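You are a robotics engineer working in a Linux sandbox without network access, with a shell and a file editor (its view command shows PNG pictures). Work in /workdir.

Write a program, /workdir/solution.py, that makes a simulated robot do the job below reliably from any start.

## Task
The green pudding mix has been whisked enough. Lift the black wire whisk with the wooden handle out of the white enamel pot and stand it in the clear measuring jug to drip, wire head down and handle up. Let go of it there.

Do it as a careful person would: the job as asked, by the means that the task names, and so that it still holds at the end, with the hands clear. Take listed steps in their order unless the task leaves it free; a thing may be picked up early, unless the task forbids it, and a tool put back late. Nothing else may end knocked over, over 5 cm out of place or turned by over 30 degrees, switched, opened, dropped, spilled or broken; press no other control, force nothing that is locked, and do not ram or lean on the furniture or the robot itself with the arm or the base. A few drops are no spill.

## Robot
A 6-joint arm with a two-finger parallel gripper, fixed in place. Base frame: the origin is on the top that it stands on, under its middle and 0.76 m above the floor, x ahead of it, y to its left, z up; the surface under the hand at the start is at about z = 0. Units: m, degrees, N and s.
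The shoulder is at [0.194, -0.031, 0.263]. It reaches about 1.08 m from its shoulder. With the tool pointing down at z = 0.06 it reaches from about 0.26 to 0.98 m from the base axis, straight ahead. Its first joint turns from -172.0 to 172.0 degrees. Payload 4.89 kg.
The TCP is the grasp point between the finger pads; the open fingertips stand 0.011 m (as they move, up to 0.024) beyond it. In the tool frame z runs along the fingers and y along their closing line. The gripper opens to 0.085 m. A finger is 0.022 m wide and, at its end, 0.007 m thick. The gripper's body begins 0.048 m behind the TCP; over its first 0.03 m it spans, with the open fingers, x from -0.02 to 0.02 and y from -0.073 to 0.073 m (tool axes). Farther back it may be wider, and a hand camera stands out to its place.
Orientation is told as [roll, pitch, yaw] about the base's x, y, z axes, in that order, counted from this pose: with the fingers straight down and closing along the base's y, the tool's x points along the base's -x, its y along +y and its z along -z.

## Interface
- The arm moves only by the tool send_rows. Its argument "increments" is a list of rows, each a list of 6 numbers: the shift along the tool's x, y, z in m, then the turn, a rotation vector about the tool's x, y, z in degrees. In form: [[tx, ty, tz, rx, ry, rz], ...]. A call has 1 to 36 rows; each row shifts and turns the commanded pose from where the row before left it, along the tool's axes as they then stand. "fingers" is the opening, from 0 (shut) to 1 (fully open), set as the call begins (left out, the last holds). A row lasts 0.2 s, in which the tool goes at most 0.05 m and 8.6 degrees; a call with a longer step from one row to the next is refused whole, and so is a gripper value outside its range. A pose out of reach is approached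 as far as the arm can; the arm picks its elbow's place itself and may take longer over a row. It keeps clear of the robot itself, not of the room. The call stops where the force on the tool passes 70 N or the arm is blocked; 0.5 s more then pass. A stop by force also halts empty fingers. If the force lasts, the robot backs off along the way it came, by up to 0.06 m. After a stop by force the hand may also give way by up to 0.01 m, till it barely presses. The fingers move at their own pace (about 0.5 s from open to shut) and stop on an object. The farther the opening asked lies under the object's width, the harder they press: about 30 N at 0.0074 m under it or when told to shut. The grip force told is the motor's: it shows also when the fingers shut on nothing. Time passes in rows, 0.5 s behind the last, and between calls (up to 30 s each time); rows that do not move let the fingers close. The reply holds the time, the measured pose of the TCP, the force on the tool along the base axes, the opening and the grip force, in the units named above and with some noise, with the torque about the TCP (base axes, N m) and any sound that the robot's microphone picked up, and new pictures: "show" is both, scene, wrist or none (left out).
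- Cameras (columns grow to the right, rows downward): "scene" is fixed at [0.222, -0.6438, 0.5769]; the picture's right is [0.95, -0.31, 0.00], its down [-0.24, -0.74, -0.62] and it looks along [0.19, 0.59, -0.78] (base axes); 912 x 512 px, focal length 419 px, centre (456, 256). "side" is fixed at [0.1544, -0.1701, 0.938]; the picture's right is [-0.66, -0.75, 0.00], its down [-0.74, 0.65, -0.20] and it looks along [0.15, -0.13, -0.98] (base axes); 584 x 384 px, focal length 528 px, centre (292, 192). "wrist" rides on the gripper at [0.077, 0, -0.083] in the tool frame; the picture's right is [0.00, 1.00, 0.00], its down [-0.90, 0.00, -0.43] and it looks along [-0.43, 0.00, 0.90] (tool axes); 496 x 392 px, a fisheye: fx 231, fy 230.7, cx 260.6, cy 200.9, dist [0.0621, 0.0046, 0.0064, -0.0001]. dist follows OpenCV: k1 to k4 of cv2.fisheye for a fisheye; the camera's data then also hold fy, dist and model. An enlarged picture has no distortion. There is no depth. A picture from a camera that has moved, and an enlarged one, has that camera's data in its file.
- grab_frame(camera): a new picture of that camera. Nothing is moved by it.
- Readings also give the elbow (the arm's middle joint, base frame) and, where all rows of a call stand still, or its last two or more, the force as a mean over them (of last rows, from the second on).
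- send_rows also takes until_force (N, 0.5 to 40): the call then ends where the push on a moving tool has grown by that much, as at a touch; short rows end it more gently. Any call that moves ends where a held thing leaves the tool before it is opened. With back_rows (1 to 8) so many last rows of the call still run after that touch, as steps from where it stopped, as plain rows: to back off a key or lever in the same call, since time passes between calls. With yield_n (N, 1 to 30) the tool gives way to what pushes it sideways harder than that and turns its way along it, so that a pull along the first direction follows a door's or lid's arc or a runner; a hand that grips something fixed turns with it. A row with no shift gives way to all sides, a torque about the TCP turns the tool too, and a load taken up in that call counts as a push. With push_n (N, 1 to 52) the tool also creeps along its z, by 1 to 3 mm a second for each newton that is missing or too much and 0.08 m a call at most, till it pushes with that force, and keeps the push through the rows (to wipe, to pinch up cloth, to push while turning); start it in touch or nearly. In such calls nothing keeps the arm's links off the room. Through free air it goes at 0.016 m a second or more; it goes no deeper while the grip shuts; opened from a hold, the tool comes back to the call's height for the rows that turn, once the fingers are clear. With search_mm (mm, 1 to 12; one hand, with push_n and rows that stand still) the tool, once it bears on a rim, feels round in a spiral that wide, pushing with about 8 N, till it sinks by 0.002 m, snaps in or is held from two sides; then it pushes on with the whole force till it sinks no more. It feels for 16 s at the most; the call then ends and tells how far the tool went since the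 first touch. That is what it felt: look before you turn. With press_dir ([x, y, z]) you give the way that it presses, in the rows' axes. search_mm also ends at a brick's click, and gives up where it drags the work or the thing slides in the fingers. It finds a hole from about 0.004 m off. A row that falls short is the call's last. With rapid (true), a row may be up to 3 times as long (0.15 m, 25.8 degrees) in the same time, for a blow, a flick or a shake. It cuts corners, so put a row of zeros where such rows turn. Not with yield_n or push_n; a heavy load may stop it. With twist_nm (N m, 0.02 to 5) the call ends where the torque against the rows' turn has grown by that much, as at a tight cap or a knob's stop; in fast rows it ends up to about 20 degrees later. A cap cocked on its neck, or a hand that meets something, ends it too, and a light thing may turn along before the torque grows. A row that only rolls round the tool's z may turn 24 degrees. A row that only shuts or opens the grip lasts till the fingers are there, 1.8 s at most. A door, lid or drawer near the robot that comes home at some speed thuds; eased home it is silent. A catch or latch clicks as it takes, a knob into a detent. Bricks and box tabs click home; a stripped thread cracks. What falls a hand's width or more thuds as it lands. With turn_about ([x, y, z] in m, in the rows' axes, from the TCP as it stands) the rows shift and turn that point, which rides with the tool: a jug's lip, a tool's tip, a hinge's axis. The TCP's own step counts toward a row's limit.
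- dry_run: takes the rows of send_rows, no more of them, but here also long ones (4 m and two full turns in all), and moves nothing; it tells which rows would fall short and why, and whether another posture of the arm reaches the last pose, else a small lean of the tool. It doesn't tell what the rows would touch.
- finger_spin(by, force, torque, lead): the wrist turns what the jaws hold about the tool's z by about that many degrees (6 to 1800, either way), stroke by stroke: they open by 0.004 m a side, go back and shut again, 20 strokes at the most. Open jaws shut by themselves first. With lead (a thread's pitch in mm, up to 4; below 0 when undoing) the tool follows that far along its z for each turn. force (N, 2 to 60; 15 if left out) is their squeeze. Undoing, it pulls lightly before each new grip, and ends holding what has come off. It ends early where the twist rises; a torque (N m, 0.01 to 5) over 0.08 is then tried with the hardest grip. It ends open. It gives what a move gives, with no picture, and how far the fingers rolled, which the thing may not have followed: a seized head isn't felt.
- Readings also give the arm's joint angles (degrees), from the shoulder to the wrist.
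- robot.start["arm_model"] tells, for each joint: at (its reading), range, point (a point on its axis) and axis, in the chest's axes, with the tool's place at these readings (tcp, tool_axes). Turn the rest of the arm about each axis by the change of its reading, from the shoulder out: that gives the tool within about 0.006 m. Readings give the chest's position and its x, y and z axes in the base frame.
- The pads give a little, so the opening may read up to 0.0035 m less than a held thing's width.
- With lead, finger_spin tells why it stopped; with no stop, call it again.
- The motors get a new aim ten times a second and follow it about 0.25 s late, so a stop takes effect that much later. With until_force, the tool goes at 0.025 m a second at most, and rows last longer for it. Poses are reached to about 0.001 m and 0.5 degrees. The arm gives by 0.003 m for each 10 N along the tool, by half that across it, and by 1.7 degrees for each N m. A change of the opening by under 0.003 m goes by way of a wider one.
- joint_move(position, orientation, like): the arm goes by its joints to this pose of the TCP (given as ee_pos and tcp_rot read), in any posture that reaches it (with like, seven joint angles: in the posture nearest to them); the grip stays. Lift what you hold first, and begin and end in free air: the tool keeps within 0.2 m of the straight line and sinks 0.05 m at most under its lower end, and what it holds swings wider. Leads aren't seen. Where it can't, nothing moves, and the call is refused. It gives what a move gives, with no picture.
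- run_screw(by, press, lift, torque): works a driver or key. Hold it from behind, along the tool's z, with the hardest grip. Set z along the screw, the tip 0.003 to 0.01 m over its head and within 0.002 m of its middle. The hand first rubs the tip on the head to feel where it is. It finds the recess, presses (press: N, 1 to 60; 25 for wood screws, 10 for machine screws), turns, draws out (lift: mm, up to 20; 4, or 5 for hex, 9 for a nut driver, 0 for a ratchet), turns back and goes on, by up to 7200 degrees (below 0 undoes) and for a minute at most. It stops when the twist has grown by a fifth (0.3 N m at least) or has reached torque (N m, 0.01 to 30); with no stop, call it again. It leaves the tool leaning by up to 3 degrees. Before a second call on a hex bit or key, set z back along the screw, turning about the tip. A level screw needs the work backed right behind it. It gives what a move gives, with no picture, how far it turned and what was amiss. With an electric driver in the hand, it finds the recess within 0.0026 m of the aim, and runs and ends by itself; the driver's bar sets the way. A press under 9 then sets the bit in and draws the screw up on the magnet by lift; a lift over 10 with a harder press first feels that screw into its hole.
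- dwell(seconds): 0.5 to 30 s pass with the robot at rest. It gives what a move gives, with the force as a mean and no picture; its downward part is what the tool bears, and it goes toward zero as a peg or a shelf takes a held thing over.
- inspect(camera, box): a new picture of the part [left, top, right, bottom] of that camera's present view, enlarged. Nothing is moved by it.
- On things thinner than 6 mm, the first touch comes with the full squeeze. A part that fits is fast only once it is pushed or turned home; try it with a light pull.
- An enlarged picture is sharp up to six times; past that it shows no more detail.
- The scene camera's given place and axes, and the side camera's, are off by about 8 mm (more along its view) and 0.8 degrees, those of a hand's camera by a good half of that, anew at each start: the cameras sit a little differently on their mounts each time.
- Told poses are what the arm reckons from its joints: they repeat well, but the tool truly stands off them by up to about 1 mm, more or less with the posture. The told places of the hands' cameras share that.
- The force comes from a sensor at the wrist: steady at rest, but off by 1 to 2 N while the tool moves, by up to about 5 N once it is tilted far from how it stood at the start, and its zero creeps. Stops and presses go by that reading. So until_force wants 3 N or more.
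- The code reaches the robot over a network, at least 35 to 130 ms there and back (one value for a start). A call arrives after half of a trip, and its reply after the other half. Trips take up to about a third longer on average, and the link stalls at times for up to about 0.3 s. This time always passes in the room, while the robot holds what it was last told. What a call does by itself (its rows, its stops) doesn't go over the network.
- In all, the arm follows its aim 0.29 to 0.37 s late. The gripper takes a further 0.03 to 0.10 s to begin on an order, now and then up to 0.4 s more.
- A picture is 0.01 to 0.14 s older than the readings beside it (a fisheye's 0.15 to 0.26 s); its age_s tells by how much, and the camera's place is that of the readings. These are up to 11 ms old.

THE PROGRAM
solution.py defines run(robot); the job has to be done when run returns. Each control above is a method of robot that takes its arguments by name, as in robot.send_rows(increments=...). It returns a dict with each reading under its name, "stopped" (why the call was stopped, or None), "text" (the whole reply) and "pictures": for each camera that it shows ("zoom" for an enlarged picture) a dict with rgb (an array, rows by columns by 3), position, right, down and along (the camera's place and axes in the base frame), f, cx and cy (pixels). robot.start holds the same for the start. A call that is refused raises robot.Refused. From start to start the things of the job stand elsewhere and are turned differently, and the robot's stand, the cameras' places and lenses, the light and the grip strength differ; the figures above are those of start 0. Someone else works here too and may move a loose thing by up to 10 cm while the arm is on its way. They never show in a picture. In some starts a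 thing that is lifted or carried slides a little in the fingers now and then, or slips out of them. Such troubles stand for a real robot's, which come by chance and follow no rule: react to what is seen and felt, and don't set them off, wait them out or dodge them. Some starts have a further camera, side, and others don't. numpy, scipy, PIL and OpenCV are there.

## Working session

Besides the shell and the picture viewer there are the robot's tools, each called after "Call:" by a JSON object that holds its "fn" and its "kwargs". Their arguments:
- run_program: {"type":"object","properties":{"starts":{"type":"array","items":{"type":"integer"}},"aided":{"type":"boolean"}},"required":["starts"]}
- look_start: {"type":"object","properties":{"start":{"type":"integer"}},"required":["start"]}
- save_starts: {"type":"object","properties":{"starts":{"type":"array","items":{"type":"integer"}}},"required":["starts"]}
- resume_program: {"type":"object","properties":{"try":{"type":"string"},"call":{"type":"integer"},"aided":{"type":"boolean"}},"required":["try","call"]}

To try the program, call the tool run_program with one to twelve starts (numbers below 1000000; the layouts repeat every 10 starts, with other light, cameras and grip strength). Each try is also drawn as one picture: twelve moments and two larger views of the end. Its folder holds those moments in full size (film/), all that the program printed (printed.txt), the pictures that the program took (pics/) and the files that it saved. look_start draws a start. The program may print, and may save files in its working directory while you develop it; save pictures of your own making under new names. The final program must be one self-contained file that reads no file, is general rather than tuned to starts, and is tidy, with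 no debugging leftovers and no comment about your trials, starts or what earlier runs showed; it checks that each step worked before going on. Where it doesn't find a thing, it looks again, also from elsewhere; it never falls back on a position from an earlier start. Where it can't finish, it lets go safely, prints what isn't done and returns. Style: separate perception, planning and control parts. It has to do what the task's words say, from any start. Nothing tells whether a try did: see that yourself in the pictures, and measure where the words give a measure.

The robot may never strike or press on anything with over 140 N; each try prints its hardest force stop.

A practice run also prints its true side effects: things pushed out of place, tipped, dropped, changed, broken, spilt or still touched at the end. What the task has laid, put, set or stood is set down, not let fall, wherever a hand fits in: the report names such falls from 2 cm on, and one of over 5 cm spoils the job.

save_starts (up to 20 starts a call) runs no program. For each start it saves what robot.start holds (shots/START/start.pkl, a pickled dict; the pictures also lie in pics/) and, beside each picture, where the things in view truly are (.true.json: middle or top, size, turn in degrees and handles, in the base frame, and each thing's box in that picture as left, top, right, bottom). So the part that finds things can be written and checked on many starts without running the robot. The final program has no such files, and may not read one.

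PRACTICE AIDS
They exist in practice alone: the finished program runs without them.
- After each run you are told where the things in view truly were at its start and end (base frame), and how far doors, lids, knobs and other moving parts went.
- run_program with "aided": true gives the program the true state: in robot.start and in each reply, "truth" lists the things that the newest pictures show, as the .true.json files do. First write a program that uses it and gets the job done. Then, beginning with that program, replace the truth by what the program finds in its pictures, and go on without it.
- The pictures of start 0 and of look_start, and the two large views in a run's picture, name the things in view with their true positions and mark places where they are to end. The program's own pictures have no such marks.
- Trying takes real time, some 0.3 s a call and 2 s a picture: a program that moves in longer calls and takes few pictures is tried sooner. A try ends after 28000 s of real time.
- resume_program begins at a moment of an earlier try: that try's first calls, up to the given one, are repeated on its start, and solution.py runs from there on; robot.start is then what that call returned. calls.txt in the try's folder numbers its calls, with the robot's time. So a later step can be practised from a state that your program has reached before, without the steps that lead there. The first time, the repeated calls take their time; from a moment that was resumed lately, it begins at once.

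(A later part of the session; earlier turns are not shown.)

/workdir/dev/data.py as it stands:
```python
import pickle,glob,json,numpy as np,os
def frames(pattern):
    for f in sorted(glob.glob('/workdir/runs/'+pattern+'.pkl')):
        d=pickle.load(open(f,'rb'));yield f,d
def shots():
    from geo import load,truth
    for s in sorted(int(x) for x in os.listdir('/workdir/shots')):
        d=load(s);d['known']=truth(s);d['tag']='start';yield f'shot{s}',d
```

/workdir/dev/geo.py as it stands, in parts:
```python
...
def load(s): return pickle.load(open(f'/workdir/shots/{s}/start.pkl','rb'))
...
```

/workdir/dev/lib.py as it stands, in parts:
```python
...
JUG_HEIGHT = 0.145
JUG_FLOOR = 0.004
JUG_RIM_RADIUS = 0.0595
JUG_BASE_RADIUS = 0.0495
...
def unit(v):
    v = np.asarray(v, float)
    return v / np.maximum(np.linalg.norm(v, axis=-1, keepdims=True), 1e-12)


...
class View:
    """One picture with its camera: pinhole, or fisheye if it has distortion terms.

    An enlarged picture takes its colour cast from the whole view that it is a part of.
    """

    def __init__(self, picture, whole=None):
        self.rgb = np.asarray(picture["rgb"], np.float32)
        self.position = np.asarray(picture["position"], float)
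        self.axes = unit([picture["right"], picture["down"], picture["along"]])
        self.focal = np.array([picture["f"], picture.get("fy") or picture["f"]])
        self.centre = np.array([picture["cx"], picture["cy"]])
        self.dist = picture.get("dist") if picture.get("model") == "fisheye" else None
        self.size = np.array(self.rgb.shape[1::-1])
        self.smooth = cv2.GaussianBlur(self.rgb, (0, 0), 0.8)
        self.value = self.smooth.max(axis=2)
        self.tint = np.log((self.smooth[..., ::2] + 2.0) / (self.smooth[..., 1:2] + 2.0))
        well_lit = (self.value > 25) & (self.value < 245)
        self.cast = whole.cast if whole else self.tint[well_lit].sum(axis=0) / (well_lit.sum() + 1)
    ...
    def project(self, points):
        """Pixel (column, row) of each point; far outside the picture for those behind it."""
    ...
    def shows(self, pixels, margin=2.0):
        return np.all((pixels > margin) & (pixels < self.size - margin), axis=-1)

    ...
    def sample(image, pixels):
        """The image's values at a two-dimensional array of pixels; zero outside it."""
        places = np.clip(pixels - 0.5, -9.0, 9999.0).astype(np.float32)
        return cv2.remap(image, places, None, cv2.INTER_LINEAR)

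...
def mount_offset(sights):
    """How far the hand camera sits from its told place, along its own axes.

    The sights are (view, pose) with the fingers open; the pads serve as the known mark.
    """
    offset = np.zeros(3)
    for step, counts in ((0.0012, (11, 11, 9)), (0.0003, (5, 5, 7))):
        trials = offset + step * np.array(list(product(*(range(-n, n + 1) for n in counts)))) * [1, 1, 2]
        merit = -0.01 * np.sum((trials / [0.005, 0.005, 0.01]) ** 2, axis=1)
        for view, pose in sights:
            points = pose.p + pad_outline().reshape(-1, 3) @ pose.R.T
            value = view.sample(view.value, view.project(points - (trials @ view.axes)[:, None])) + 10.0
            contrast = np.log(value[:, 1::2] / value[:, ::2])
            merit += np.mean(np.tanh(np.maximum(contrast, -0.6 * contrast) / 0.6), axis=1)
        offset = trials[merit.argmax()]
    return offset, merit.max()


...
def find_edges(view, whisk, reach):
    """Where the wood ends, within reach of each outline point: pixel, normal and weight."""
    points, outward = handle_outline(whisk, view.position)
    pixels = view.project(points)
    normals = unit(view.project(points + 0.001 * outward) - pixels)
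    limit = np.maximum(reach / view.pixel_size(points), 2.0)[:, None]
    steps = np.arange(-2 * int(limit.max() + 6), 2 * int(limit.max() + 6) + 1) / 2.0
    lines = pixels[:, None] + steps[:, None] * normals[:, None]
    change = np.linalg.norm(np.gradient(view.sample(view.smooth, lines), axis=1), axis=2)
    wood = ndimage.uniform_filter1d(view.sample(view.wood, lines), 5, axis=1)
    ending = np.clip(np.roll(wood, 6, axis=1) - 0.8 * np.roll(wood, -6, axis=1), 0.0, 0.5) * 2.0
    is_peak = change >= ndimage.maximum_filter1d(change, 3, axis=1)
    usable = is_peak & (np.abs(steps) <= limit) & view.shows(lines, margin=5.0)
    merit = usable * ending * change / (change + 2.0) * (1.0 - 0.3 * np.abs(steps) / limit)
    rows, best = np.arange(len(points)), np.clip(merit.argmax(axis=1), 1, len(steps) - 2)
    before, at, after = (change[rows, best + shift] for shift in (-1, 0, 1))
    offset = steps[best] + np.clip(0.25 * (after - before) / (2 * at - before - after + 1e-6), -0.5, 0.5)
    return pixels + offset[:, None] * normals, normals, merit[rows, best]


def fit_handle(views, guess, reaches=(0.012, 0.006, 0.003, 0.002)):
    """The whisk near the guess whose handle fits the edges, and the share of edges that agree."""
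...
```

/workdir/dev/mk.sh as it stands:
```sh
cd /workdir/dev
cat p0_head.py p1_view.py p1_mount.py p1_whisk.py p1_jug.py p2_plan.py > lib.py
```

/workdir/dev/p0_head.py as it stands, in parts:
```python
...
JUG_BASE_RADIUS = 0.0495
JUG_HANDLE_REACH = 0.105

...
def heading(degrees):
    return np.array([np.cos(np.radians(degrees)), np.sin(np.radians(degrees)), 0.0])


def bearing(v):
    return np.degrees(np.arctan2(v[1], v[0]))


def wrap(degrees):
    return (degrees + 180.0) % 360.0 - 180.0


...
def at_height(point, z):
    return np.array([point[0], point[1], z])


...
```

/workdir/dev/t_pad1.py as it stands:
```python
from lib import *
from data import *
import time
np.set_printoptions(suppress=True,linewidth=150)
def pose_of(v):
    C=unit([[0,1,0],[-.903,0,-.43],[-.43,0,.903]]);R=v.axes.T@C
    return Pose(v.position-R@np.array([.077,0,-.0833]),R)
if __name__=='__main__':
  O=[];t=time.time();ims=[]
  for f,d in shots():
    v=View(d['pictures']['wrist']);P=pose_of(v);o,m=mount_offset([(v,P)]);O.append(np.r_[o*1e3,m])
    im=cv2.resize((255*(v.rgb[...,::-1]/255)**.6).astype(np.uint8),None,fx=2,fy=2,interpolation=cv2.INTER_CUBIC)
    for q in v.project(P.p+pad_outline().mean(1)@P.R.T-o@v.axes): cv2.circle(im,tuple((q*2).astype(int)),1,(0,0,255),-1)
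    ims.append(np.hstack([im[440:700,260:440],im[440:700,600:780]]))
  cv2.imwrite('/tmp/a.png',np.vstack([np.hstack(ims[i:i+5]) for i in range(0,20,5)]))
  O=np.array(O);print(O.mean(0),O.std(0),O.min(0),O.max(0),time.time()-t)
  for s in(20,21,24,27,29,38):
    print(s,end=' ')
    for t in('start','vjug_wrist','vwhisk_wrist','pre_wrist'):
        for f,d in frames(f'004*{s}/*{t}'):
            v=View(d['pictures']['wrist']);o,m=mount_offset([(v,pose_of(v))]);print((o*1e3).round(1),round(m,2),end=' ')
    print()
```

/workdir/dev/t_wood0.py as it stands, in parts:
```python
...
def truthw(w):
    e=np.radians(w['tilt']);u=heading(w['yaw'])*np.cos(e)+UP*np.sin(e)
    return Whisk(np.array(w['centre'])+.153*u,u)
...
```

View /tmp/a.png

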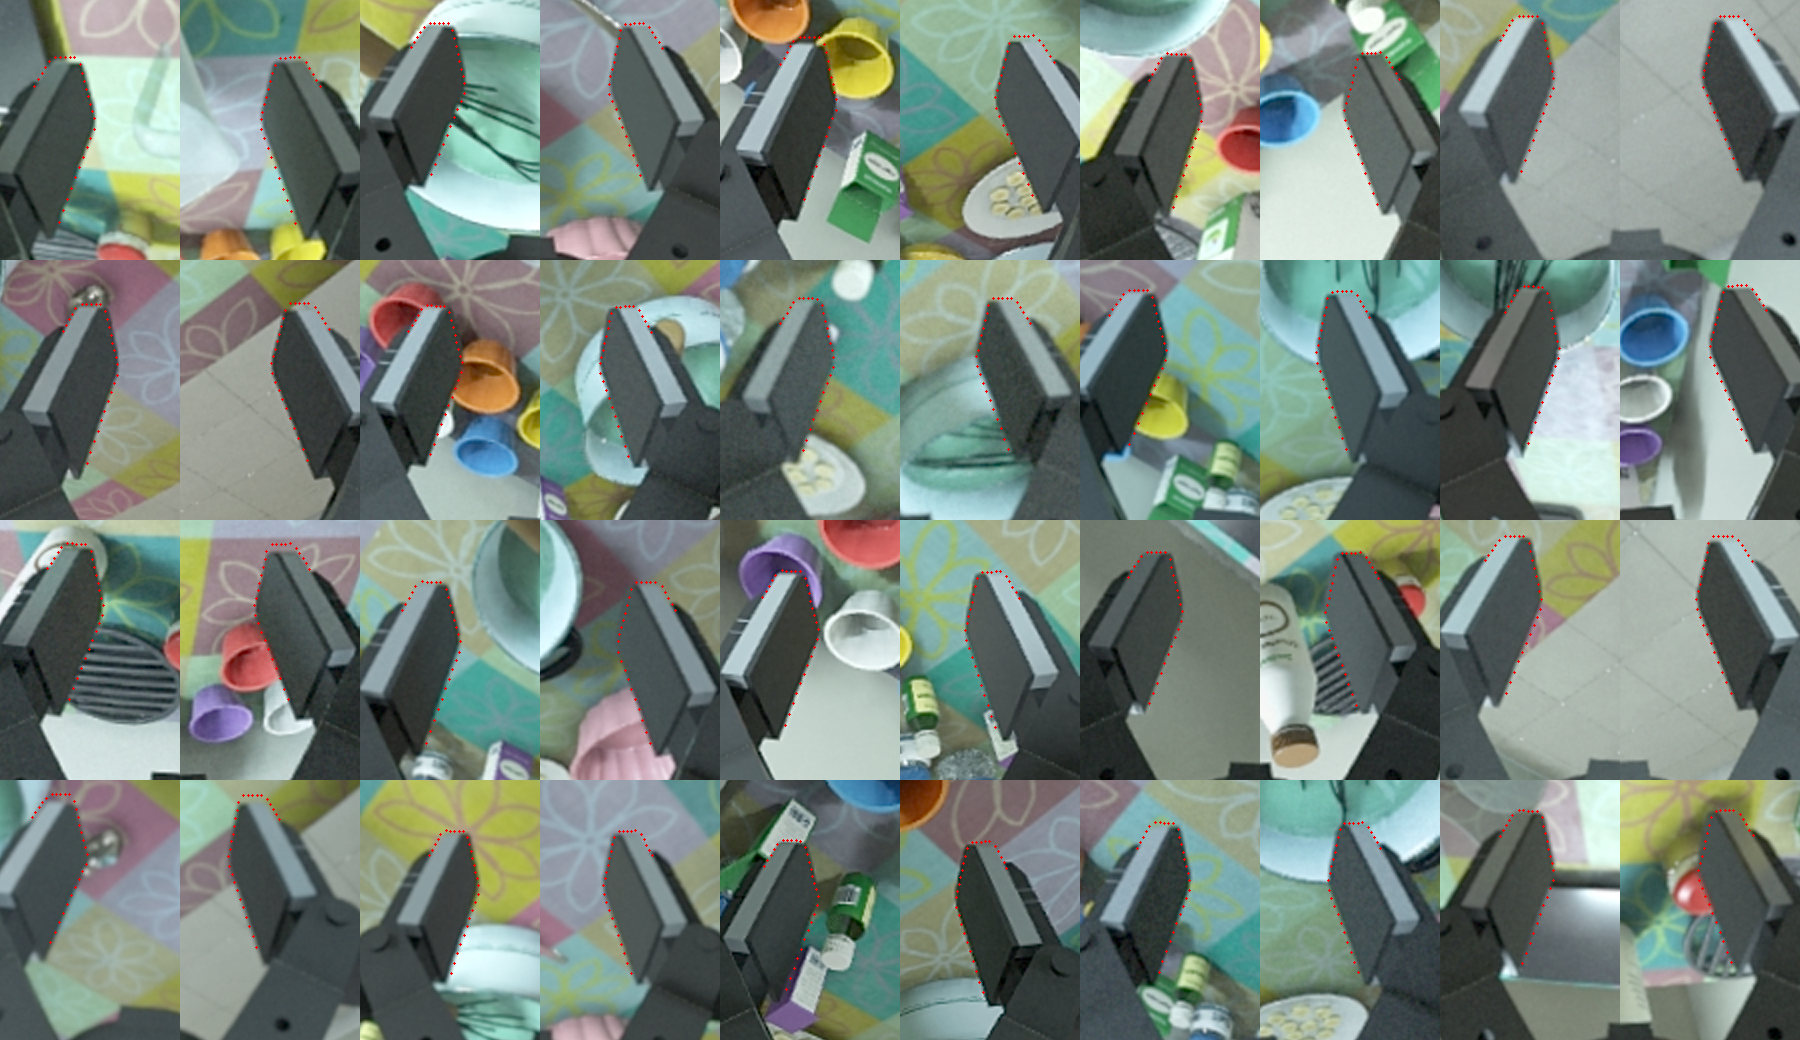

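```bash
cd /workdir/dev; python3 - <<'E'
s=open('p1_view.py').read()
s=s.replace('''    An enlarged picture takes its colour cast from the whole view that it is a part of.
    """

    def __init__(self, picture, whole=None):
        self.rgb = np.asarray(picture["rgb"], np.float32)
        self.position = np.asarray(picture["position"], float)
        self.axes = unit([picture["right"], picture["down"], picture["along"]])
''','''    An enlarged picture takes its place and colour cast from the whole view it is a part of.
    """

    def __init__(self, picture, offset=np.zeros(3), whole=None):
        self.rgb = np.asarray(picture["rgb"], np.float32)
        self.axes = unit([picture["right"], picture["down"], picture["along"]])
        self.position = whole.position if whole else picture["position"] + offset @ self.axes
''')
open('p1_view.py','w').write(s)
s=open('p1_mount.py').read().replace("return offset, merit.max()","return offset");open('p1_mount.py','w').write(s)
s=open('p1_whisk.py').read()
s=s.replace('''    change = np.linalg.norm(np.gradient(view.sample(view.smooth, lines), axis=1), axis=2)
''','''    light = ndimage.gaussian_filter1d(view.sample(view.rgb ** GAMMA, lines), 1.4, axis=1, order=1)
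    change = np.linalg.norm(light, axis=2)
    contrast = change / (view.sample(view.value, lines) + 10.0) ** GAMMA
''').replace("usable * ending * change / (change + 2.0)","usable * ending * contrast / (contrast + 0.04)")
open('p1_whisk.py','w').write("\nGAMMA=2.2\n"+s)
E
sh mk.sh
cat > t_cal2.py <<'E'
import lib,sys
from lib import *
from data import *
from t_wood0 import truthw
from t_pad1 import pose_of
D=[]
for s in(20,21,24,27,29,38):
    v=View(next(frames(f'004*{s}/*start'))[1]['pictures']['wrist']);o=mount_offset([(v,pose_of(v))])
    for t in('vwhisk','pre','at'):
        for f,d in frames(f'004*{s}/*{t}_wrist'):
            D.append((s,t,View(d['pictures']['wrist'],o),truthw(d['known']['whisk'])))
for G in (1.,1.6,2.2):
  lib.GAMMA=G
  for L,r in((.128,.0125),(.128,.012),(.125,.012),(.122,.012)):
    lib.HANDLE_LENGTH=L;lib.HANDLE_RADIUS=r;lib.HANDLE_END_RADIUS=r-.001
    E=[]
    for s,t,v,w in D:
        fit,ag=fit_handle([v],w)
        E.append(np.r_[1e3*v.axes@(fit.butt-w.butt),fit.elevation-25.1,ag])
    E=np.array(E)
    print(G,L,r,*[f'{E[i::3].mean(0).round(1)}±{E[i::3,2:4].std(0).round(1)}' for i in range(3)])
E
python3 t_cal2.py
```

```text
1.0 0.128 0.0125 [-1.1 -5.4 15.  -1.7  1. ]±[6.2 2. ] [-1.1 -0.8  8.7 -0.6  0.9]±[2.4 0.8] [-0.8 -1.6  5.7  0.6  0.9]±[1.4 1.5]
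1.0 0.128 0.012 [ 1.  -5.6 -3.9  7.9  1. ]±[7.2 3.5] [-1.2 -2.8 -0.3  2.4  0.9]±[2.5 0.9] [-0.7 -5.2  0.3  3.6  0.9]±[2.  1.9]
1.0 0.125 0.012 [ 0.3 -5.6  2.4  2.1  1. ]±[7.4 2.5] [-1.2 -2.2  1.3  0.5  0.9]±[1.8 0.6] [-0.8 -4.6  1.3  1.9  0.9]±[1.7 1.6]
1.0 0.122 0.012 [ 0.1 -5.6  2.9 -2.1  1. ]±[6.1 1.8] [-1.2 -1.4  3.4 -1.7  1. ]±[1.7 0.9] [-0.8 -4.2  2.3  0.1  0.9]±[1.4 1.4]
1.6 0.128 0.0125 [ 0.  -5.4  7.5  3.   1. ]±[4.8 3. ] [-1.2 -1.2  7.3  0.1  1. ]±[1.5 0.6] [-0.9 -2.   4.2  1.2  0.9]±[1.4 1.7]
1.6 0.128 0.012 [  2.   -5.7 -10.8  11.3   1. ]±[4.9 2.7] [-1.2 -3.4 -2.4  3.2  0.9]±[2.1 1. ] [-0.7 -5.9 -0.8  4.3  0.9]±[1.9 1.9]
1.6 0.125 0.012 [ 1.5 -5.2 -7.7  7.   1. ]±[4.7 3.3] [-1.2 -2.8 -1.   1.5  0.9]±[1.7 0.6] [-0.8 -5.1 -0.2  2.5  0.9]±[1.6 1.9]
1.6 0.122 0.012 [ 0.9 -4.7 -3.1  1.   1. ]±[4.5 3. ] [-1.2 -2.1  0.9 -0.6  0.9]±[1.6 0.7] [-0.9 -4.6  0.9  0.7  0.9]±[1.4 1.6]
2.2 0.128 0.0125 [ 1.  -4.7  1.9  5.2  1. ]±[6.5 5. ] [-1.2 -1.8  5.3  1.   1. ]±[1.5 0.5] [-0.8 -2.5  3.2  1.8  0.9]±[1.3 1.8]
2.2 0.128 0.012 [  2.8  -5.  -14.7  12.4   1. ]±[5.5 3.3] [-1.2 -3.8 -4.   3.9  0.9]±[1.7 1. ] [-0.6 -6.2 -1.9  4.7  0.9]±[1.7 2.1]
2.2 0.125 0.012 [  2.4  -4.3 -11.4   8.    1. ]±[6.6 4.8] [-1.2 -3.3 -2.8  2.3  0.9]±[1.5 0.7] [-0.8 -5.7 -1.1  3.1  0.8]±[1.5 1.9]
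2.2 0.122 0.012 [ 2.  -4.1 -9.   3.7  1. ]±[5.9 5.1] [-1.2 -2.6 -0.7  0.2  1. ]±[2.  0.8] [-0.8 -5.4  0.2  1.4  0.9]±[1.2 1.5]
```

```bash
cd /workdir/dev; cat > p1_jug.py <<'E'


class LevelPicture:
    """A view redrawn on a level plane, with the direction of its edges and of fading colour."""

    STEP = 0.002

    def __init__(self, view, z, around, reach):
        marks = np.arange(-reach, reach, self.STEP)
        x, y = np.meshgrid(around[0] + marks, around[1] + marks)
        self.points = np.dstack([x, y, np.full_like(x, z)])
        pixels = view.project(self.points)
        steep = unit(view.position - self.points)[..., 2] > 0.35
        seen = view.shows(pixels) & steep & (view.sample(view.value, pixels) > 8.0)
        self.seen = ndimage.minimum_filter(seen, 7).astype(np.float32)
        dx, dy = self._slopes(view.sample(view.rgb, pixels))
        xx, yy, xy = (cv2.GaussianBlur(np.sum(a * b, axis=2), (0, 0), 1.0)
                      for a, b in ((dx, dx), (dy, dy), (dx, dy)))
        strength = xx + yy + np.percentile(np.r_[(xx + yy)[self.seen > 0], 1.0], 30)
        self.edges = self.seen * (xx - yy + 2j * xy) / strength
        colourfulness = np.linalg.norm(view.tint - GREY_TINT - 0.5 * view.cast, axis=2)
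        dx, dy = self._slopes(view.sample(colourfulness.astype(np.float32), pixels))
        self.veil = self.seen * (dx + 1j * dy) / np.sqrt(dx * dx + dy * dy + 0.01)

    @staticmethod
    def _slopes(image):
        image = cv2.GaussianBlur(image, (0, 0), 0.8)
        return cv2.Sobel(image, -1, 1, 0), cv2.Sobel(image, -1, 0, 1)

    def ring_evidence(self, radius):
        """For each place as the centre: how well a ring with paler colours inside fits there."""
        half = int(radius / self.STEP) + 4
        y, x = np.mgrid[-half:half + 1, -half:half + 1]
        ring = np.exp(-0.5 * ((np.hypot(x, y) - radius / self.STEP) / 0.8) ** 2)
        ring, outward = ring / ring.sum(), np.exp(1j * np.arctan2(y, x))
        return [sum(cv2.filter2D(part(field).astype(np.float32), -1, part(kernel), borderType=cv2.BORDER_CONSTANT)
                   for part in (np.real, np.imag))
                for field, kernel in ((self.edges, ring * outward ** 2), (self.veil, ring * outward), (self.seen, ring))]
E
sed -i 's/^WOOD_SPREAD = .*/&\nGREY_TINT = np.array([-0.05, 0.01])/' p1_view.py; sh mk.sh
cat > t_jug1.py <<'E'
from lib import *
from data import *
from t_pad1 import pose_of
import sys
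np.set_printoptions(suppress=True,linewidth=170,precision=2)
def feats(v,around,reach):
    rim,base=LevelPicture(v,JUG_HEIGHT,around,reach),LevelPicture(v,JUG_FLOOR,around,reach)
    F=rim.ring_evidence(JUG_RIM_RADIUS)+[cv2.dilate(m,np.ones((3,3))) for m in base.ring_evidence(JUG_BASE_RADIUS)]
    return np.dstack(F),rim.points
Wt=np.array([1,.5,0,1,.5,0])
def test(name,v,j,around=(.4,0),reach=.8,tol=.035):
    F,P=feats(v,around,reach);S=F@Wt
    near=np.hypot(P[...,0]-j[0],P[...,1]-j[1])<tol
    i=np.unravel_index(np.where(near,S,-9).argmax(),S.shape);k=np.unravel_index(np.where(~near,S,-9).argmax(),S.shape)
    print(name[-24:],'T %.2f'%S[i],F[i],(1e3*(P[i]-j)[:2]).round(),'| F %.2f'%S[k],F[k],P[k][:2],'<<<' if S[k]>S[i]-.15 else '')
if __name__=='__main__':
  for s in(20,21,24,27,29,38):
    v=View(next(frames(f'004*{s}/*start'))[1]['pictures']['wrist']);o=mount_offset([(v,pose_of(v))])
    for t in('vjug','over','upright','half','end'):
        for f,d in frames(f'004*{s}/*{t}_wrist'):
            j=np.array(d['known']['jug']['top']);test(f[:-10],View(d['pictures']['wrist'],o),j,j,.3,.015)
E
python3 t_jug1.py
```

```text
runs/004_start20/01_vjug T 1.40 [ 0.56  0.45  1.    0.73 -0.23  1.  ] [0. 2.] | F 0.88 [0.09 0.35 0.81 0.33 0.58 1.  ] [ 0.31 -0.24] 
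runs/004_start20/08_over T 0.71 [ 0.36  0.56  1.    0.12 -0.09  1.  ] [0. 4.] | F 0.96 [ 0.77  0.6   1.   -0.14  0.06  1.  ] [ 0.21 -0.67] <<<
s/004_start20/10_upright T 1.46 [0.48 0.6  1.   0.58 0.21 1.  ] [2. 4.] | F 0.89 [ 0.18 -0.03  0.83  0.44  0.57  1.  ] [-0.01 -0.31] 
runs/004_start20/11_half T 1.39 [0.66 0.48 1.   0.37 0.23 1.  ] [2. 4.] | F 0.98 [0.12 0.22 0.85 0.44 0.61 1.  ] [-0.01 -0.31] 
/runs/004_start20/14_end T 1.00 [ 0.49  0.54  1.    0.33 -0.19  1.  ] [0. 4.] | F 0.99 [0.23 0.06 0.81 0.43 0.59 0.99] [-0.01 -0.32] <<<
runs/004_start21/01_vjug T 1.54 [ 0.68  0.81  1.    0.6  -0.29  1.  ] [0. 2.] | F 0.91 [0.19 0.36 1.   0.45 0.17 1.  ] [0.27 0.28] 
runs/004_start21/08_over T 0.99 [0.23 0.55 1.   0.31 0.35 1.  ] [-2.  4.] | F 0.88 [ 0.37  0.22  1.    0.45 -0.08  1.  ] [0.43 0.12] <<<
s/004_start21/10_upright T 0.73 [0.16 0.49 0.65 0.25 0.13 0.45] [-2.  0.] | F 1.13 [0.37 0.33 1.   0.47 0.23 1.  ] [0.42 0.13] <<<
runs/004_start21/11_half T 0.80 [ 0.37  0.55  0.69  0.17 -0.02  0.53] [-2.  0.] | F 0.74 [0.2  0.03 1.   0.49 0.08 1.  ] [0.43 0.13] <<<
/runs/004_start21/14_end T 1.32 [0.57 0.8  1.   0.34 0.04 1.  ] [-2.  2.] | F 1.10 [0.38 0.29 1.   0.42 0.31 1.  ] [0.42 0.12] 
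runs/004_start24/01_vjug T 1.76 [ 0.71  0.75  1.    0.9  -0.46  1.  ] [0. 0.] | F 1.23 [ 0.5   0.4   1.    0.63 -0.2   1.  ] [ 0.07 -0.28] 
runs/004_start24/08_over T 1.00 [0.34 0.58 0.97 0.25 0.24 1.  ] [ 2. -4.] | F 0.79 [0.22 0.15 1.   0.42 0.15 1.  ] [ 0.   -0.42] 
s/004_start24/10_upright T 0.19 [0.07 0.24 0.47 0.   0.   0.  ] [-4.  2.] | F 0.68 [0.23 0.09 0.77 0.25 0.33 0.9 ] [-0.18 -0.34] <<<
runs/004_start24/11_half T 0.54 [ 0.34  0.34  0.68  0.08 -0.12  0.36] [-4.  2.] | F 0.79 [ 0.34 -0.01  0.88  0.28  0.35  1.  ] [-0.17 -0.34] <<<
/runs/004_start24/14_end T 1.28 [ 0.65  0.26  1.    0.52 -0.04  0.98] [2. 0.] | F 0.87 [0.18 0.18 1.   0.4  0.39 1.  ] [-0.13 -0.31] 
runs/004_start27/01_vjug T 1.68 [ 0.73  0.73  1.    0.82 -0.48  1.  ] [2. 2.] | F 0.79 [ 0.35  0.37  1.    0.29 -0.07  1.  ] [ 0.16 -0.28] 
runs/004_start27/08_over T 1.01 [0.24 0.5  1.   0.4  0.25 1.  ] [0. 2.] | F 1.32 [0.4  0.04 0.85 0.6  0.61 1.  ] [ 0.28 -0.26] <<<
s/004_start27/10_upright T 0.55 [ 0.15  0.35  0.63  0.3  -0.16  0.4 ] [-4.  6.] | F 0.79 [ 0.39 -0.1   1.    0.32  0.26  0.7 ] [-0.06 -0.47] <<<
runs/004_start27/11_half T 0.67 [ 0.33  0.45  0.81  0.21 -0.17  0.56] [-2.  6.] | F 0.79 [0.42 0.5  1.   0.08 0.07 1.  ] [ 0.09 -0.05] <<<
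/runs/004_start27/14_end T 1.52 [ 0.67  0.74  1.    0.52 -0.07  1.  ] [0. 4.] | F 0.88 [0.25 0.14 0.53 0.39 0.35 0.51] [ 0.27 -0.26] 
runs/004_start29/01_vjug T 1.95 [ 0.78  0.72  1.    0.85 -0.09  1.  ] [-2.  0.] | F 0.94 [ 0.42 -0.15  1.    0.37  0.46  1.  ] [0.41 0.04] 
runs/004_start29/08_over T 1.09 [ 0.43  0.75  1.    0.3  -0.04  1.  ] [-2. -2.] | F 1.02 [0.52 0.34 1.   0.3  0.06 1.  ] [0.53 0.06] <<<
s/004_start29/10_upright T 1.62 [0.52 0.54 1.   0.71 0.22 1.  ] [-4.  0.] | F 0.95 [0.19 0.04 1.   0.45 0.58 1.  ] [ 0.32 -0.02] 
runs/004_start29/11_half T 1.43 [0.51 0.15 1.   0.69 0.3  1.  ] [-2.  0.] | F 0.88 [0.15 0.2  1.   0.48 0.3  1.  ] [ 0.59 -0.01] 
/runs/004_start29/14_end T 1.39 [0.57 0.36 1.   0.51 0.25 1.  ] [-2.  0.] | F 0.82 [0.09 0.03 1.   0.45 0.52 1.  ] [ 0.31 -0.01] 
runs/004_start38/01_vjug T 1.76 [ 0.72  0.67  1.    0.77 -0.12  1.  ] [0. 4.] | F 0.86 [ 0.38  0.58  1.    0.19 -0.    1.  ] [0.3  0.15] 
runs/004_start38/08_over T 1.33 [0.5  0.63 0.95 0.41 0.23 1.  ] [-2. -2.] | F 0.88 [0.34 0.04 1.   0.47 0.11 1.  ] [ 0.3  -0.02] 
s/004_start38/10_upright T 0.81 [0.29 0.37 0.62 0.27 0.12 0.43] [-2.  0.] | F 0.88 [0.44 0.02 0.94 0.26 0.32 1.  ] [ 0.24 -0.08] <<<
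runs/004_start38/11_half T 0.92 [0.39 0.5  0.76 0.19 0.17 0.57] [-2.  0.] | F 1.03 [0.28 0.29 0.94 0.52 0.18 1.  ] [ 0.25 -0.07] <<<
/runs/004_start38/14_end T 1.47 [ 0.72  0.7   1.    0.44 -0.08  1.  ] [0. 2.] | F 0.84 [0.42 0.18 0.91 0.22 0.22 1.  ] [ 0.23 -0.08] 
```

```bash
cd /workdir/dev; cat > t_jug2.py <<'E'
from lib import *
from data import *
from t_pad1 import pose_of
import sys,pickle
np.set_printoptions(suppress=True,linewidth=170,precision=2)
STEP=.002
def conv(field,kernel):
    return sum(cv2.filter2D(p(field).astype(np.float32),-1,p(kernel),borderType=0) for p in(np.real,np.imag))
def level(view,z,radius,around,reach):
    marks=np.arange(-reach,reach,STEP);x,y=np.meshgrid(around[0]+marks,around[1]+marks)
    P=np.dstack([x,y,np.full_like(x,z)]);px=view.project(P)
    steep=unit(view.position-P)[...,2]>.35
    val=view.sample(view.value,px)
    seen=ndimage.minimum_filter(view.shows(px)&steep&(val>8),5).astype(np.float32)
    def sl(i,s):
        i=cv2.GaussianBlur(i,(0,0),s);return cv2.Sobel(i,-1,1,0),cv2.Sobel(i,-1,0,1)
    half=int(radius/STEP)+4;yy_,xx_=np.mgrid[-half:half+1,-half:half+1]
    ring=np.exp(-.5*((np.hypot(xx_,yy_)-radius/STEP)/.8)**2);ring/=ring.sum();out=np.exp(1j*np.arctan2(yy_,xx_))
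    rgb=view.sample(view.rgb,px)
    dx,dy=sl(rgb,.6)
    xx,yy,xy=(cv2.GaussianBlur(np.sum(a*b,2),(0,0),.8) for a,b in((dx,dx),(dy,dy),(dx,dy)))
    t=xx+yy;e=np.percentile(np.r_[t[seen>0],1],30)
    E=seen*(xx-yy+2j*xy)/(t+e);m=np.abs(E)+1e-9
    F=[conv(E,ring*out**2),conv(E*E/m,ring*out**4),conv(E**3/m/m,ring*out**6)]
    # locally peaked edges
    pk=np.clip(t/(cv2.GaussianBlur(t,(0,0),2.5)+e),0,1.3)
    F+=[conv(E*pk,ring*out**2),conv(E*E/m*pk,ring*out**4)]
    col=view.sample(np.linalg.norm(view.tint-GREY_TINT-.5*view.cast,axis=2).astype(np.float32),px)
    dx,dy=sl(col,.8);F.append(conv(seen*(dx+1j*dy)/np.sqrt(dx*dx+dy*dy+.01),ring*out))
    L=np.log(rgb.mean(2)+8);L1=cv2.GaussianBlur(L,(0,0),.7)
    lxx,lyy,lxy=cv2.Sobel(L1,-1,2,0),cv2.Sobel(L1,-1,0,2),cv2.Sobel(L1,-1,1,1)
    H=-(lxx-lyy+2j*lxy)*(lxx+lyy<0);F.append(conv(seen*H/(np.abs(H)+.1),ring*out**2))
    disc=(np.hypot(xx_,yy_)<radius/STEP-2)*1.;disc/=disc.sum()
    sd=cv2.filter2D(seen,-1,disc,borderType=0)+.02
    F.append(cv2.filter2D(seen*np.clip(col,0,.6),-1,disc,borderType=0)/sd)
    F.append(conv(seen,ring))
    return F,P
def sample(v,j,around,reach,tol):
    A,P=level(v,JUG_HEIGHT,JUG_RIM_RADIUS,around,reach);B,_=level(v,JUG_FLOOR,JUG_BASE_RADIUS,around,reach)
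    B=[cv2.dilate(b,np.ones((3,3))) for b in B]
    F=np.dstack(A+B);S=F[...,0]+F[...,9]+.5*(F[...,1]+F[...,10])+.3*F[...,5]
    d=np.hypot(P[...,0]-j[0],P[...,1]-j[1]);i=np.unravel_index(np.where(d<tol,S,-9).argmax(),S.shape)
    pk=(S==cv2.dilate(S,np.ones((5,5))))&(d>.035);idx=np.argwhere(pk);o=np.argsort(-S[pk])[:150]
    return F[i],F[idx[o,0],idx[o,1]],d[idx[o,0],idx[o,1]],(P[i]-j)[:2]
D=[]
for s in(20,21,24,27,29,38):
    v=View(next(frames(f'004*{s}/*start'))[1]['pictures']['wrist']);o=mount_offset([(v,pose_of(v))])
    for t in('vjug','over','upright','half','touch','end'):
        for f,d in frames(f'004*{s}/*{t}_wrist'):
            j=np.array(d['known']['jug']['top']);D.append((s,t,*sample(View(d['pictures']['wrist'],o),j,j,.4 if t=='vjug' else .22,.012)))
for f,d in shots():
    for c in('scene','side'):
        j=np.array(d['known']['jug']['top']);D.append((f,c,*sample(View(d['pictures'][c]),j,(.4,0),.8,.03)))
pickle.dump(D,open('/tmp/jf.pkl','wb'))
E
python3 t_jug2.py; cat > t_jug3.py <<'E'
import pickle,numpy as np
np.set_printoptions(suppress=True,linewidth=170,precision=2)
D=pickle.load(open('/tmp/jf.pkl','rb'))
names='c2 c4 c6 p2 p4 veil ridge col seen'.split()
for t in('vjug','over','upright','half','touch','end','scene','side'):
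    T=np.array([d[2] for d in D if d[1]==t]);F=np.vstack([d[3][:5] for d in D if d[1]==t])
    print(t,'T',np.median(T,0),'\n     F',np.median(F,0))
def ev(w,name):
    w=np.array(w);out=[]
    for t in('vjug','over','upright','half','touch','end','scene','side'):
        r=np.array([(d[2]@w,(d[3]@w)[(d[4]<.13)|(t in('vjug','scene','side'))].max()) for d in D if d[1]==t])
        q=np.sort(r[:,0]/r[:,1]);out.append('%s %.2f/%.2f'%(t,q[0 if len(q)<10 else len(q)//8],np.median(q)))
    print(name,*out)
z=[0]*9
ev([1,0,0,0,0,0,0,0,0]*2,'c2')
ev([1,1,0,0,0,0,0,0,0]*2,'c24')
ev([1,1,1,0,0,0,0,0,0]*2,'c246')
ev([0,0,0,1,1,0,0,0,0]*2,'p24')
ev([0,0,0,1,1,1,0,0,0]+[0,0,0,1,1,0,0,0,0],'p24v')
ev([1,1,1,0,0,1,0,0,0]+[1,1,1,0,0,0,0,0,0],'c246v')
ev([1,1,0,0,0,1,1,0,0]+[1,1,0,0,0,0,0,0,0],'c24vr')
ev([1,1,0,0,0,1,1,0,0]+[1,1,0,0,0,0,1,0,0],'c24vrr')
ev([1,1,0,0,0,1,2,0,0]+[1,1,0,0,0,0,2,0,0],'c24v2r')
E
python3 t_jug3.py
```

```text
Traceback (most recent call last):
  File "/workdir/dev/t_jug2.py", line 53, in <module>
    j=np.array(d['known']['jug']['top']);D.append((f,c,*sample(View(d['pictures'][c]),j,(.4,0),.8,.03)))
               ~~~~~~~~~~^^^^^^^
KeyError: 'jug'
Traceback (most recent call last):
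  File "/workdir/dev/t_jug3.py", line 3, in <module>
    D=pickle.load(open('/tmp/jf.pkl','rb'))
                  ~~~~^^^^^^^^^^^^^^^^^^^^
FileNotFoundError: [Errno 2] No such file or directory: '/tmp/jf.pkl'
```

```bash
cd /workdir/dev; python3 - <<'E'
from data import *
for f,d in shots():
    if 'jug' not in d['known']: print(f,list(d['known']), d['known'].get('measuring jug'))
E
sed -i "s/^    for c in('scene','side'):/    if 'jug' not in d['known']: continue\n&/" t_jug2.py; python3 t_jug2.py; python3 t_jug3.py
```

```text
shot19 ['whisk', 'measuring jug', 'red pudding cup', 'lid', 'orange pudding cup', 'dial', 'long life milk carton', 'kitchen timer', 'yellow pudding cup', 'purple pudding cup', 'white pudding cup', 'enamel pot', 'coconut milk bottle', 'blue pudding cup'] {'name': 'measuring jug', 'centre': [0.513, 0.179, 0.073], 'size': [0.173, 0.12, 0.145], 'yaw': -119.0, 'tilt': 0, 'foot_top_z': [0.0, 0.145], 'handles': [[0.474, 0.109, 0.08]], 'box': [268, 99, 355, 180]}bash:  2336 Killed                     python3 t_jug2.py
Traceback (most recent call last):
  File "/workdir/dev/t_jug3.py", line 3, in <module>
    D=pickle.load(open('/tmp/jf.pkl','rb'))
                  ~~~~^^^^^^^^^^^^^^^^^^^^
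FileNotFoundError: [Errno 2] No such file or directory: '/tmp/jf.pkl'
```

```bash
cd /workdir/dev; sed -i 's/return F\[i\],/return F[i].copy(),/' t_jug2.py; time python3 t_jug2.py; python3 t_jug3.py
```

```text
vjug T [ 0.74  0.59  0.52  0.85  0.67  0.71  0.38  0.1   1.    0.82  0.72  0.62  0.97  0.87 -0.27  0.21  0.14  1.  ] 
     F [0.4  0.21 0.1  0.38 0.22 0.08 0.09 0.26 1.   0.33 0.15 0.05 0.33 0.15 0.06 0.09 0.24 1.  ]
over T [0.36 0.25 0.24 0.42 0.31 0.54 0.19 0.13 1.   0.31 0.35 0.16 0.34 0.33 0.23 0.11 0.17 1.  ] 
     F [ 0.28  0.13  0.02  0.26  0.14  0.12  0.07  0.2   1.    0.36  0.11  0.07  0.34  0.13 -0.01  0.12  0.24  1.  ]
upright T [0.25 0.3  0.21 0.28 0.32 0.45 0.11 0.11 0.65 0.3  0.29 0.27 0.36 0.35 0.13 0.14 0.11 0.46] 
     F [ 0.29  0.11 -0.01  0.26  0.12  0.05  0.07  0.19  1.    0.22  0.13  0.04  0.21  0.13 -0.03  0.08  0.22  1.  ]
half T [0.4  0.36 0.29 0.44 0.38 0.45 0.21 0.11 0.81 0.21 0.21 0.23 0.26 0.24 0.07 0.07 0.15 0.58] 
     F [0.25 0.1  0.   0.2  0.08 0.12 0.06 0.18 1.   0.27 0.12 0.05 0.23 0.14 0.09 0.08 0.17 1.  ]
touch T [0.48 0.4  0.22 0.48 0.39 0.27 0.25 0.17 1.   0.21 0.21 0.16 0.24 0.25 0.12 0.08 0.15 0.7 ] 
     F [0.24 0.08 0.01 0.23 0.1  0.13 0.07 0.16 1.   0.31 0.15 0.04 0.29 0.13 0.08 0.11 0.16 1.  ]
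end T [ 0.62  0.53  0.37  0.66  0.59  0.62  0.3   0.11  1.    0.48  0.38  0.33  0.5   0.41 -0.04  0.11  0.15  1.  ] 
     F [0.29 0.14 0.04 0.25 0.14 0.04 0.06 0.2  1.   0.31 0.18 0.08 0.3  0.18 0.05 0.11 0.21 1.  ]
scene T [0.68 0.54 0.4  0.73 0.58 0.3  0.3  0.13 1.   0.73 0.61 0.52 0.82 0.69 0.43 0.28 0.12 1.  ] 
     F [0.39 0.21 0.08 0.35 0.21 0.04 0.11 0.28 1.   0.45 0.21 0.09 0.41 0.21 0.04 0.12 0.41 1.  ]
side T [0.74 0.61 0.51 0.81 0.7  0.37 0.34 0.1  1.   0.81 0.69 0.61 0.93 0.8  0.44 0.32 0.09 1.  ] 
     F [0.33 0.18 0.06 0.32 0.18 0.1  0.1  0.35 1.   0.46 0.22 0.1  0.43 0.23 0.02 0.14 0.39 1.  ]
c2 vjug 1.47/1.88 over 0.72/0.96 upright 0.27/1.14 half 0.79/1.26 touch 0.99/1.31 end 1.45/1.77 scene 1.18/1.44 side 1.37/1.71
c24 vjug 2.00/2.27 over 0.92/1.36 upright 0.45/1.35 half 0.96/1.52 touch 1.42/1.59 end 1.76/2.21 scene 1.30/1.74 side 1.61/2.07
c246 vjug 1.98/2.77 over 0.98/1.61 upright 0.41/1.82 half 1.10/1.93 touch 1.54/1.99 end 2.16/2.52 scene 1.42/2.00 side 1.81/2.28
p24 vjug 2.29/2.60 over 0.96/1.43 upright 0.40/1.38 half 0.96/1.79 touch 1.34/1.91 end 1.47/2.31 scene 1.61/1.96 side 1.90/2.49
p24v vjug 2.38/3.10 over 1.60/1.72 upright 0.85/1.91 half 1.53/1.81 touch 1.31/1.90 end 2.09/2.68 scene 1.40/2.14 side 1.96/2.40
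c246v vjug 2.22/3.09 over 1.64/1.81 upright 0.82/1.99 half 1.67/2.07 touch 1.30/1.94 end 2.47/2.85 scene 1.29/2.08 side 1.81/2.40
c24vr vjug 2.05/2.73 over 1.44/1.68 upright 0.85/1.99 half 1.65/1.81 touch 1.29/2.04 end 2.09/2.74 scene 1.16/1.88 side 1.64/2.15
c24vrr vjug 2.15/2.66 over 1.36/1.54 upright 0.84/1.92 half 1.40/1.73 touch 1.32/1.92 end 2.03/2.52 scene 1.28/1.94 side 1.66/2.15
c24v2r vjug 2.18/2.53 over 1.26/1.45 upright 0.78/1.95 half 1.26/1.78 touch 1.39/1.88 end 2.02/2.34 scene 1.33/1.94 side 1.65/2.09
real	1m32.514s
user	1m31.828s
sys	0m1.848s
```

```bash
cd /workdir/dev; cat > p1_jug.py <<'E'


class LevelPicture:
    """A square of a level plane as a view shows it: where its edges run and its colours fade."""

    STEP = 0.002

    def __init__(self, view, z, around, reach):
        marks = np.arange(-reach, reach, self.STEP)
        x, y = np.meshgrid(around[0] + marks, around[1] + marks)
        self.points = np.dstack([x, y, np.full_like(x, z)])
        pixels = view.project(self.points)
        steep = unit(view.position - self.points)[..., 2] > 0.35
        seen = view.shows(pixels) & steep & (view.sample(view.value, pixels) > 8.0)
        self.seen = ndimage.minimum_filter(seen, 5).astype(np.float32)

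        slopes = self._slopes(view.sample(view.rgb, pixels), 0.6)
        double = ndimage.gaussian_filter(np.sum(slopes * slopes, axis=2), 0.8)
        power = ndimage.gaussian_filter(np.sum(np.abs(slopes) ** 2, axis=2), 0.8)
        grain = np.percentile(np.r_[power[self.seen > 0], 1.0], 30) + 1.0
        crest = np.minimum(power / (ndimage.gaussian_filter(power, 2.5) + grain), 1.3)
        self.edge_strength = self.seen * crest * np.abs(double) / (power + grain)
        self.edge_normal = np.angle(double) / 2

        colourfulness = np.linalg.norm(view.tint - 0.5 * view.cast - GREY_TINT, axis=2)
        slopes = self._slopes(view.sample(colourfulness.astype(np.float32), pixels), 0.8)
        self.colouring = self.seen * slopes / np.hypot(np.abs(slopes), 0.1)

    @staticmethod
    def _slopes(image, blur):
        image = cv2.GaussianBlur(image, (0, 0), blur)
        return cv2.Sobel(image, -1, 1, 0) + 1j * cv2.Sobel(image, -1, 0, 1)

    def _round_mean(self, field, radius, order):
        """Mean over a circle round each place of the part of a field that turns with the circle."""
        half = int(radius / self.STEP) + 4
        y, x = np.mgrid[-half:half + 1, -half:half + 1]
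        ring = np.exp(-0.5 * ((np.hypot(x, y) - radius / self.STEP) / 0.8) ** 2)
        kernel = ring / ring.sum() * np.exp(1j * order * np.arctan2(y, x))
        return sum(cv2.filter2D(part(field).astype(np.float32), -1, part(kernel),
                                borderType=cv2.BORDER_CONSTANT) for part in (np.real, np.imag))

    def circle_edges(self, radius):
        """For each place: how much of a circle round it runs along an edge."""
        return sum(self._round_mean(self.edge_strength * np.exp(1j * order * self.edge_normal),
                                    radius, order) for order in (2, 4, 6)) / 3

    def circle_veil(self, radius):
        """For each place: how much of a circle round it has paler colours inside than outside."""
        return self._round_mean(self.colouring, radius, 1)

    def stroke_edges(self, start, end):
        """How much of the line between two points runs along an edge."""
        cells = (np.linspace(start, end, 12)[None, :, :2] - self.points[0, 0, :2]) / self.STEP
        rows, columns = np.clip(np.round(cells[0].T[::-1]).astype(int), 0, len(self.points) - 1)
        off = self.edge_normal[rows, columns] - np.radians(bearing(end - start) + 90.0)
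        return np.mean(self.edge_strength[rows, columns] * (np.cos(2 * off) + np.cos(4 * off))) / 2


def jug_scores(view, around, reach):
    """Places on the counter, and how well the jug's rim and floor show over each of them."""
    rim = LevelPicture(view, JUG_HEIGHT, around, reach + JUG_RIM_RADIUS)
    floor = LevelPicture(view, JUG_FLOOR, around, reach + JUG_RIM_RADIUS)
    scores = (0.45 * rim.circle_edges(JUG_RIM_RADIUS) + 0.15 * rim.circle_veil(JUG_RIM_RADIUS)
              + 0.4 * ndimage.maximum_filter(floor.circle_edges(JUG_BASE_RADIUS), 3))
    places = rim.points * [1, 1, 0]
    return places, scores * (np.abs(places - at_height(around, 0.0)).max(axis=2) < reach)


def spout_bearing(view, centre):
    """Which way the spout points, from its two flanks and the sides of the handle opposite."""
    rim = LevelPicture(view, JUG_HEIGHT - 0.003, centre, JUG_HANDLE_REACH + 0.01)

    def evidence(spout):
        ahead, total = heading(spout), 0.0
        for sign in (1, -1):
            side = centre + sign * JUG_HANDLE_WIDTH / 2 * heading(spout + 90)
            total += rim.stroke_edges(side - (JUG_RIM_RADIUS + 0.005) * ahead,
                                      side - (JUG_HANDLE_REACH - 0.01) * ahead)
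            total += rim.stroke_edges(centre + JUG_RIM_RADIUS * 1.04 * heading(spout + sign * 22),
                                      centre + JUG_SPOUT_REACH * heading(spout + sign * 3))
        return total

    return max(range(-180, 180, 3), key=evidence)
E
sed -i 's/^JUG_HANDLE_REACH = 0.105/JUG_SPOUT_REACH = 0.071\nJUG_HANDLE_REACH = 0.105\nJUG_HANDLE_WIDTH = 0.021/' p0_head.py; sh mk.sh
cat > t_jug1.py <<'E'
from lib import *
from data import *
from t_pad1 import pose_of
import time
np.set_printoptions(suppress=True,linewidth=170,precision=2)
def test(v,j,around=(.4,0),reach=.75,tol=.035):
    P,S=jug_scores(v,around,reach)
    d=np.hypot(P[...,0]-j[0],P[...,1]-j[1])
    i=np.unravel_index(np.where(d<tol,S,-9).argmax(),S.shape);k=np.unravel_index(np.where(d>.035,S,-9).argmax(),S.shape)
    return S[i],S[k],P[i].copy()
if __name__=='__main__':
  for s in(20,21,24,27,29,38):
    v=View(next(frames(f'004*{s}/*start'))[1]['pictures']['wrist']);o=mount_offset([(v,pose_of(v))])
    print(s,end=' ')
    for t in('vjug','over','upright','half','touch','end'):
        for f,d in frames(f'004*{s}/*{t}_wrist'):
            j=np.array(d['known']['jug']['top']);v=View(d['pictures']['wrist'],o);a,b,p=test(v,j,j,.5 if t=='vjug' else .13,.012)
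            print(f'{t} {a:.2f}/{b:.2f}',(1e3*(p-j)[:2]).round().astype(int),end=' ')
            if t=='vjug': print('spout',wrap(spout_bearing(v,p)-d['known']['jug']['yaw']-180),end=' ')
    for t in('over','end'):
        for f,d in frames(f'004*{s}/*{t}_scene'):
            a,b,p=test(View(d['pictures']['scene']),j,j,.13,.03);print(f'S{t} {a:.2f}/{b:.2f}',end=' ')
    print()
  t=time.time()
  for c in('scene','side'):
    R=np.array([test(View(d['pictures'][c]),d['known']['jug']['top'])[:2] for f,d in shots() if 'jug' in d['known']])
    print(c,np.sort(R[:,0]),np.sort(R[:,1])[::-1],sep='\n')
  print(time.time()-t)
E
python3 t_jug1.py
```

```text
20 vjug 0.69/0.27 [1 1] spout 4.0 over 0.26/0.16 [1 1] upright 0.47/0.16 [1 3] half 0.42/0.17 [1 3] touch 0.37/0.17 [1 3] end 0.38/0.15 [1 1] Sover 0.49/0.14 Send 0.41/0.15 
21 vjug 0.67/0.27 [-1  1] spout 0.0 over 0.30/0.20 [-1  3] upright 0.30/0.17 [-1 -1] half 0.32/0.19 [-1 -1] touch 0.34/0.18 [-1  1] end 0.51/0.17 [-1  1] Sover 0.42/0.12 Send 0.30/0.14 
24 vjug 0.91/0.24 [-1  1] spout -1.0 over 0.31/0.15 [ 1 -1] upright 0.08/0.12 [ 1 -1] half 0.25/0.13 [1 1] touch 0.25/0.18 [-1  3] end 0.47/0.18 [3 1] Sover 0.68/0.17 Send 0.54/0.19 
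27 vjug 0.87/0.28 [1 1] spout -1.0 over 0.34/0.20 [-1  5] upright 0.26/0.18 [-3  5] half 0.33/0.16 [-1  5] touch 0.29/0.16 [1 5] end 0.60/0.17 [-1  5] Sover 0.26/0.16 Send 0.29/0.15 
29 vjug 0.84/0.20 [-3 -1] spout -1.0 over 0.40/0.18 [-3 -5] upright 0.53/0.17 [-3  1] half 0.46/0.18 [-1 -1] touch 0.31/0.20 [-1  1] end 0.45/0.26 [-1  1] Sover 0.42/0.17 Send 0.32/0.15 
38 vjug 0.76/0.29 [-1  3] spout 0.0 over 0.44/0.18 [-1 -1] upright 0.35/0.17 [-1  1] half 0.40/0.18 [-1  1] touch 0.40/0.17 [-1  1] end 0.58/0.19 [1 1] Sover 0.33/0.19 Send 0.27/0.21 
scene
[0.14 0.3  0.35 0.36 0.37 0.44 0.45 0.46 0.46 0.54 0.55 0.55 0.55 0.57 0.58 0.58 0.59 0.59 0.59 0.6  0.62 0.62 0.63 0.63 0.63 0.63 0.63 0.64 0.64 0.64 0.66 0.69 0.69
 0.69 0.72 0.72 0.73 0.73 0.73]
[0.37 0.34 0.33 0.33 0.33 0.31 0.31 0.31 0.3  0.29 0.29 0.28 0.27 0.27 0.27 0.27 0.27 0.27 0.27 0.27 0.27 0.26 0.26 0.26 0.26 0.26 0.26 0.25 0.25 0.24 0.24 0.24 0.24
 0.24 0.24 0.23 0.21 0.21 0.2 ]
side
[0.17 0.44 0.54 0.55 0.58 0.58 0.59 0.59 0.62 0.63 0.64 0.64 0.64 0.66 0.67 0.69 0.69 0.69 0.69 0.7  0.7  0.71 0.71 0.71 0.72 0.72 0.72 0.73 0.73 0.73 0.74 0.74 0.75
 0.76 0.76 0.77 0.77 0.78 0.81]
[0.4  0.39 0.35 0.33 0.32 0.31 0.3  0.3  0.29 0.29 0.29 0.29 0.28 0.28 0.28 0.28 0.26 0.26 0.26 0.26 0.26 0.26 0.25 0.25 0.25 0.25 0.25 0.25 0.25 0.24 0.24 0.24 0.24
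 0.23 0.23 0.23 0.21 0.21 0.2 ]
52.73129653930664
```

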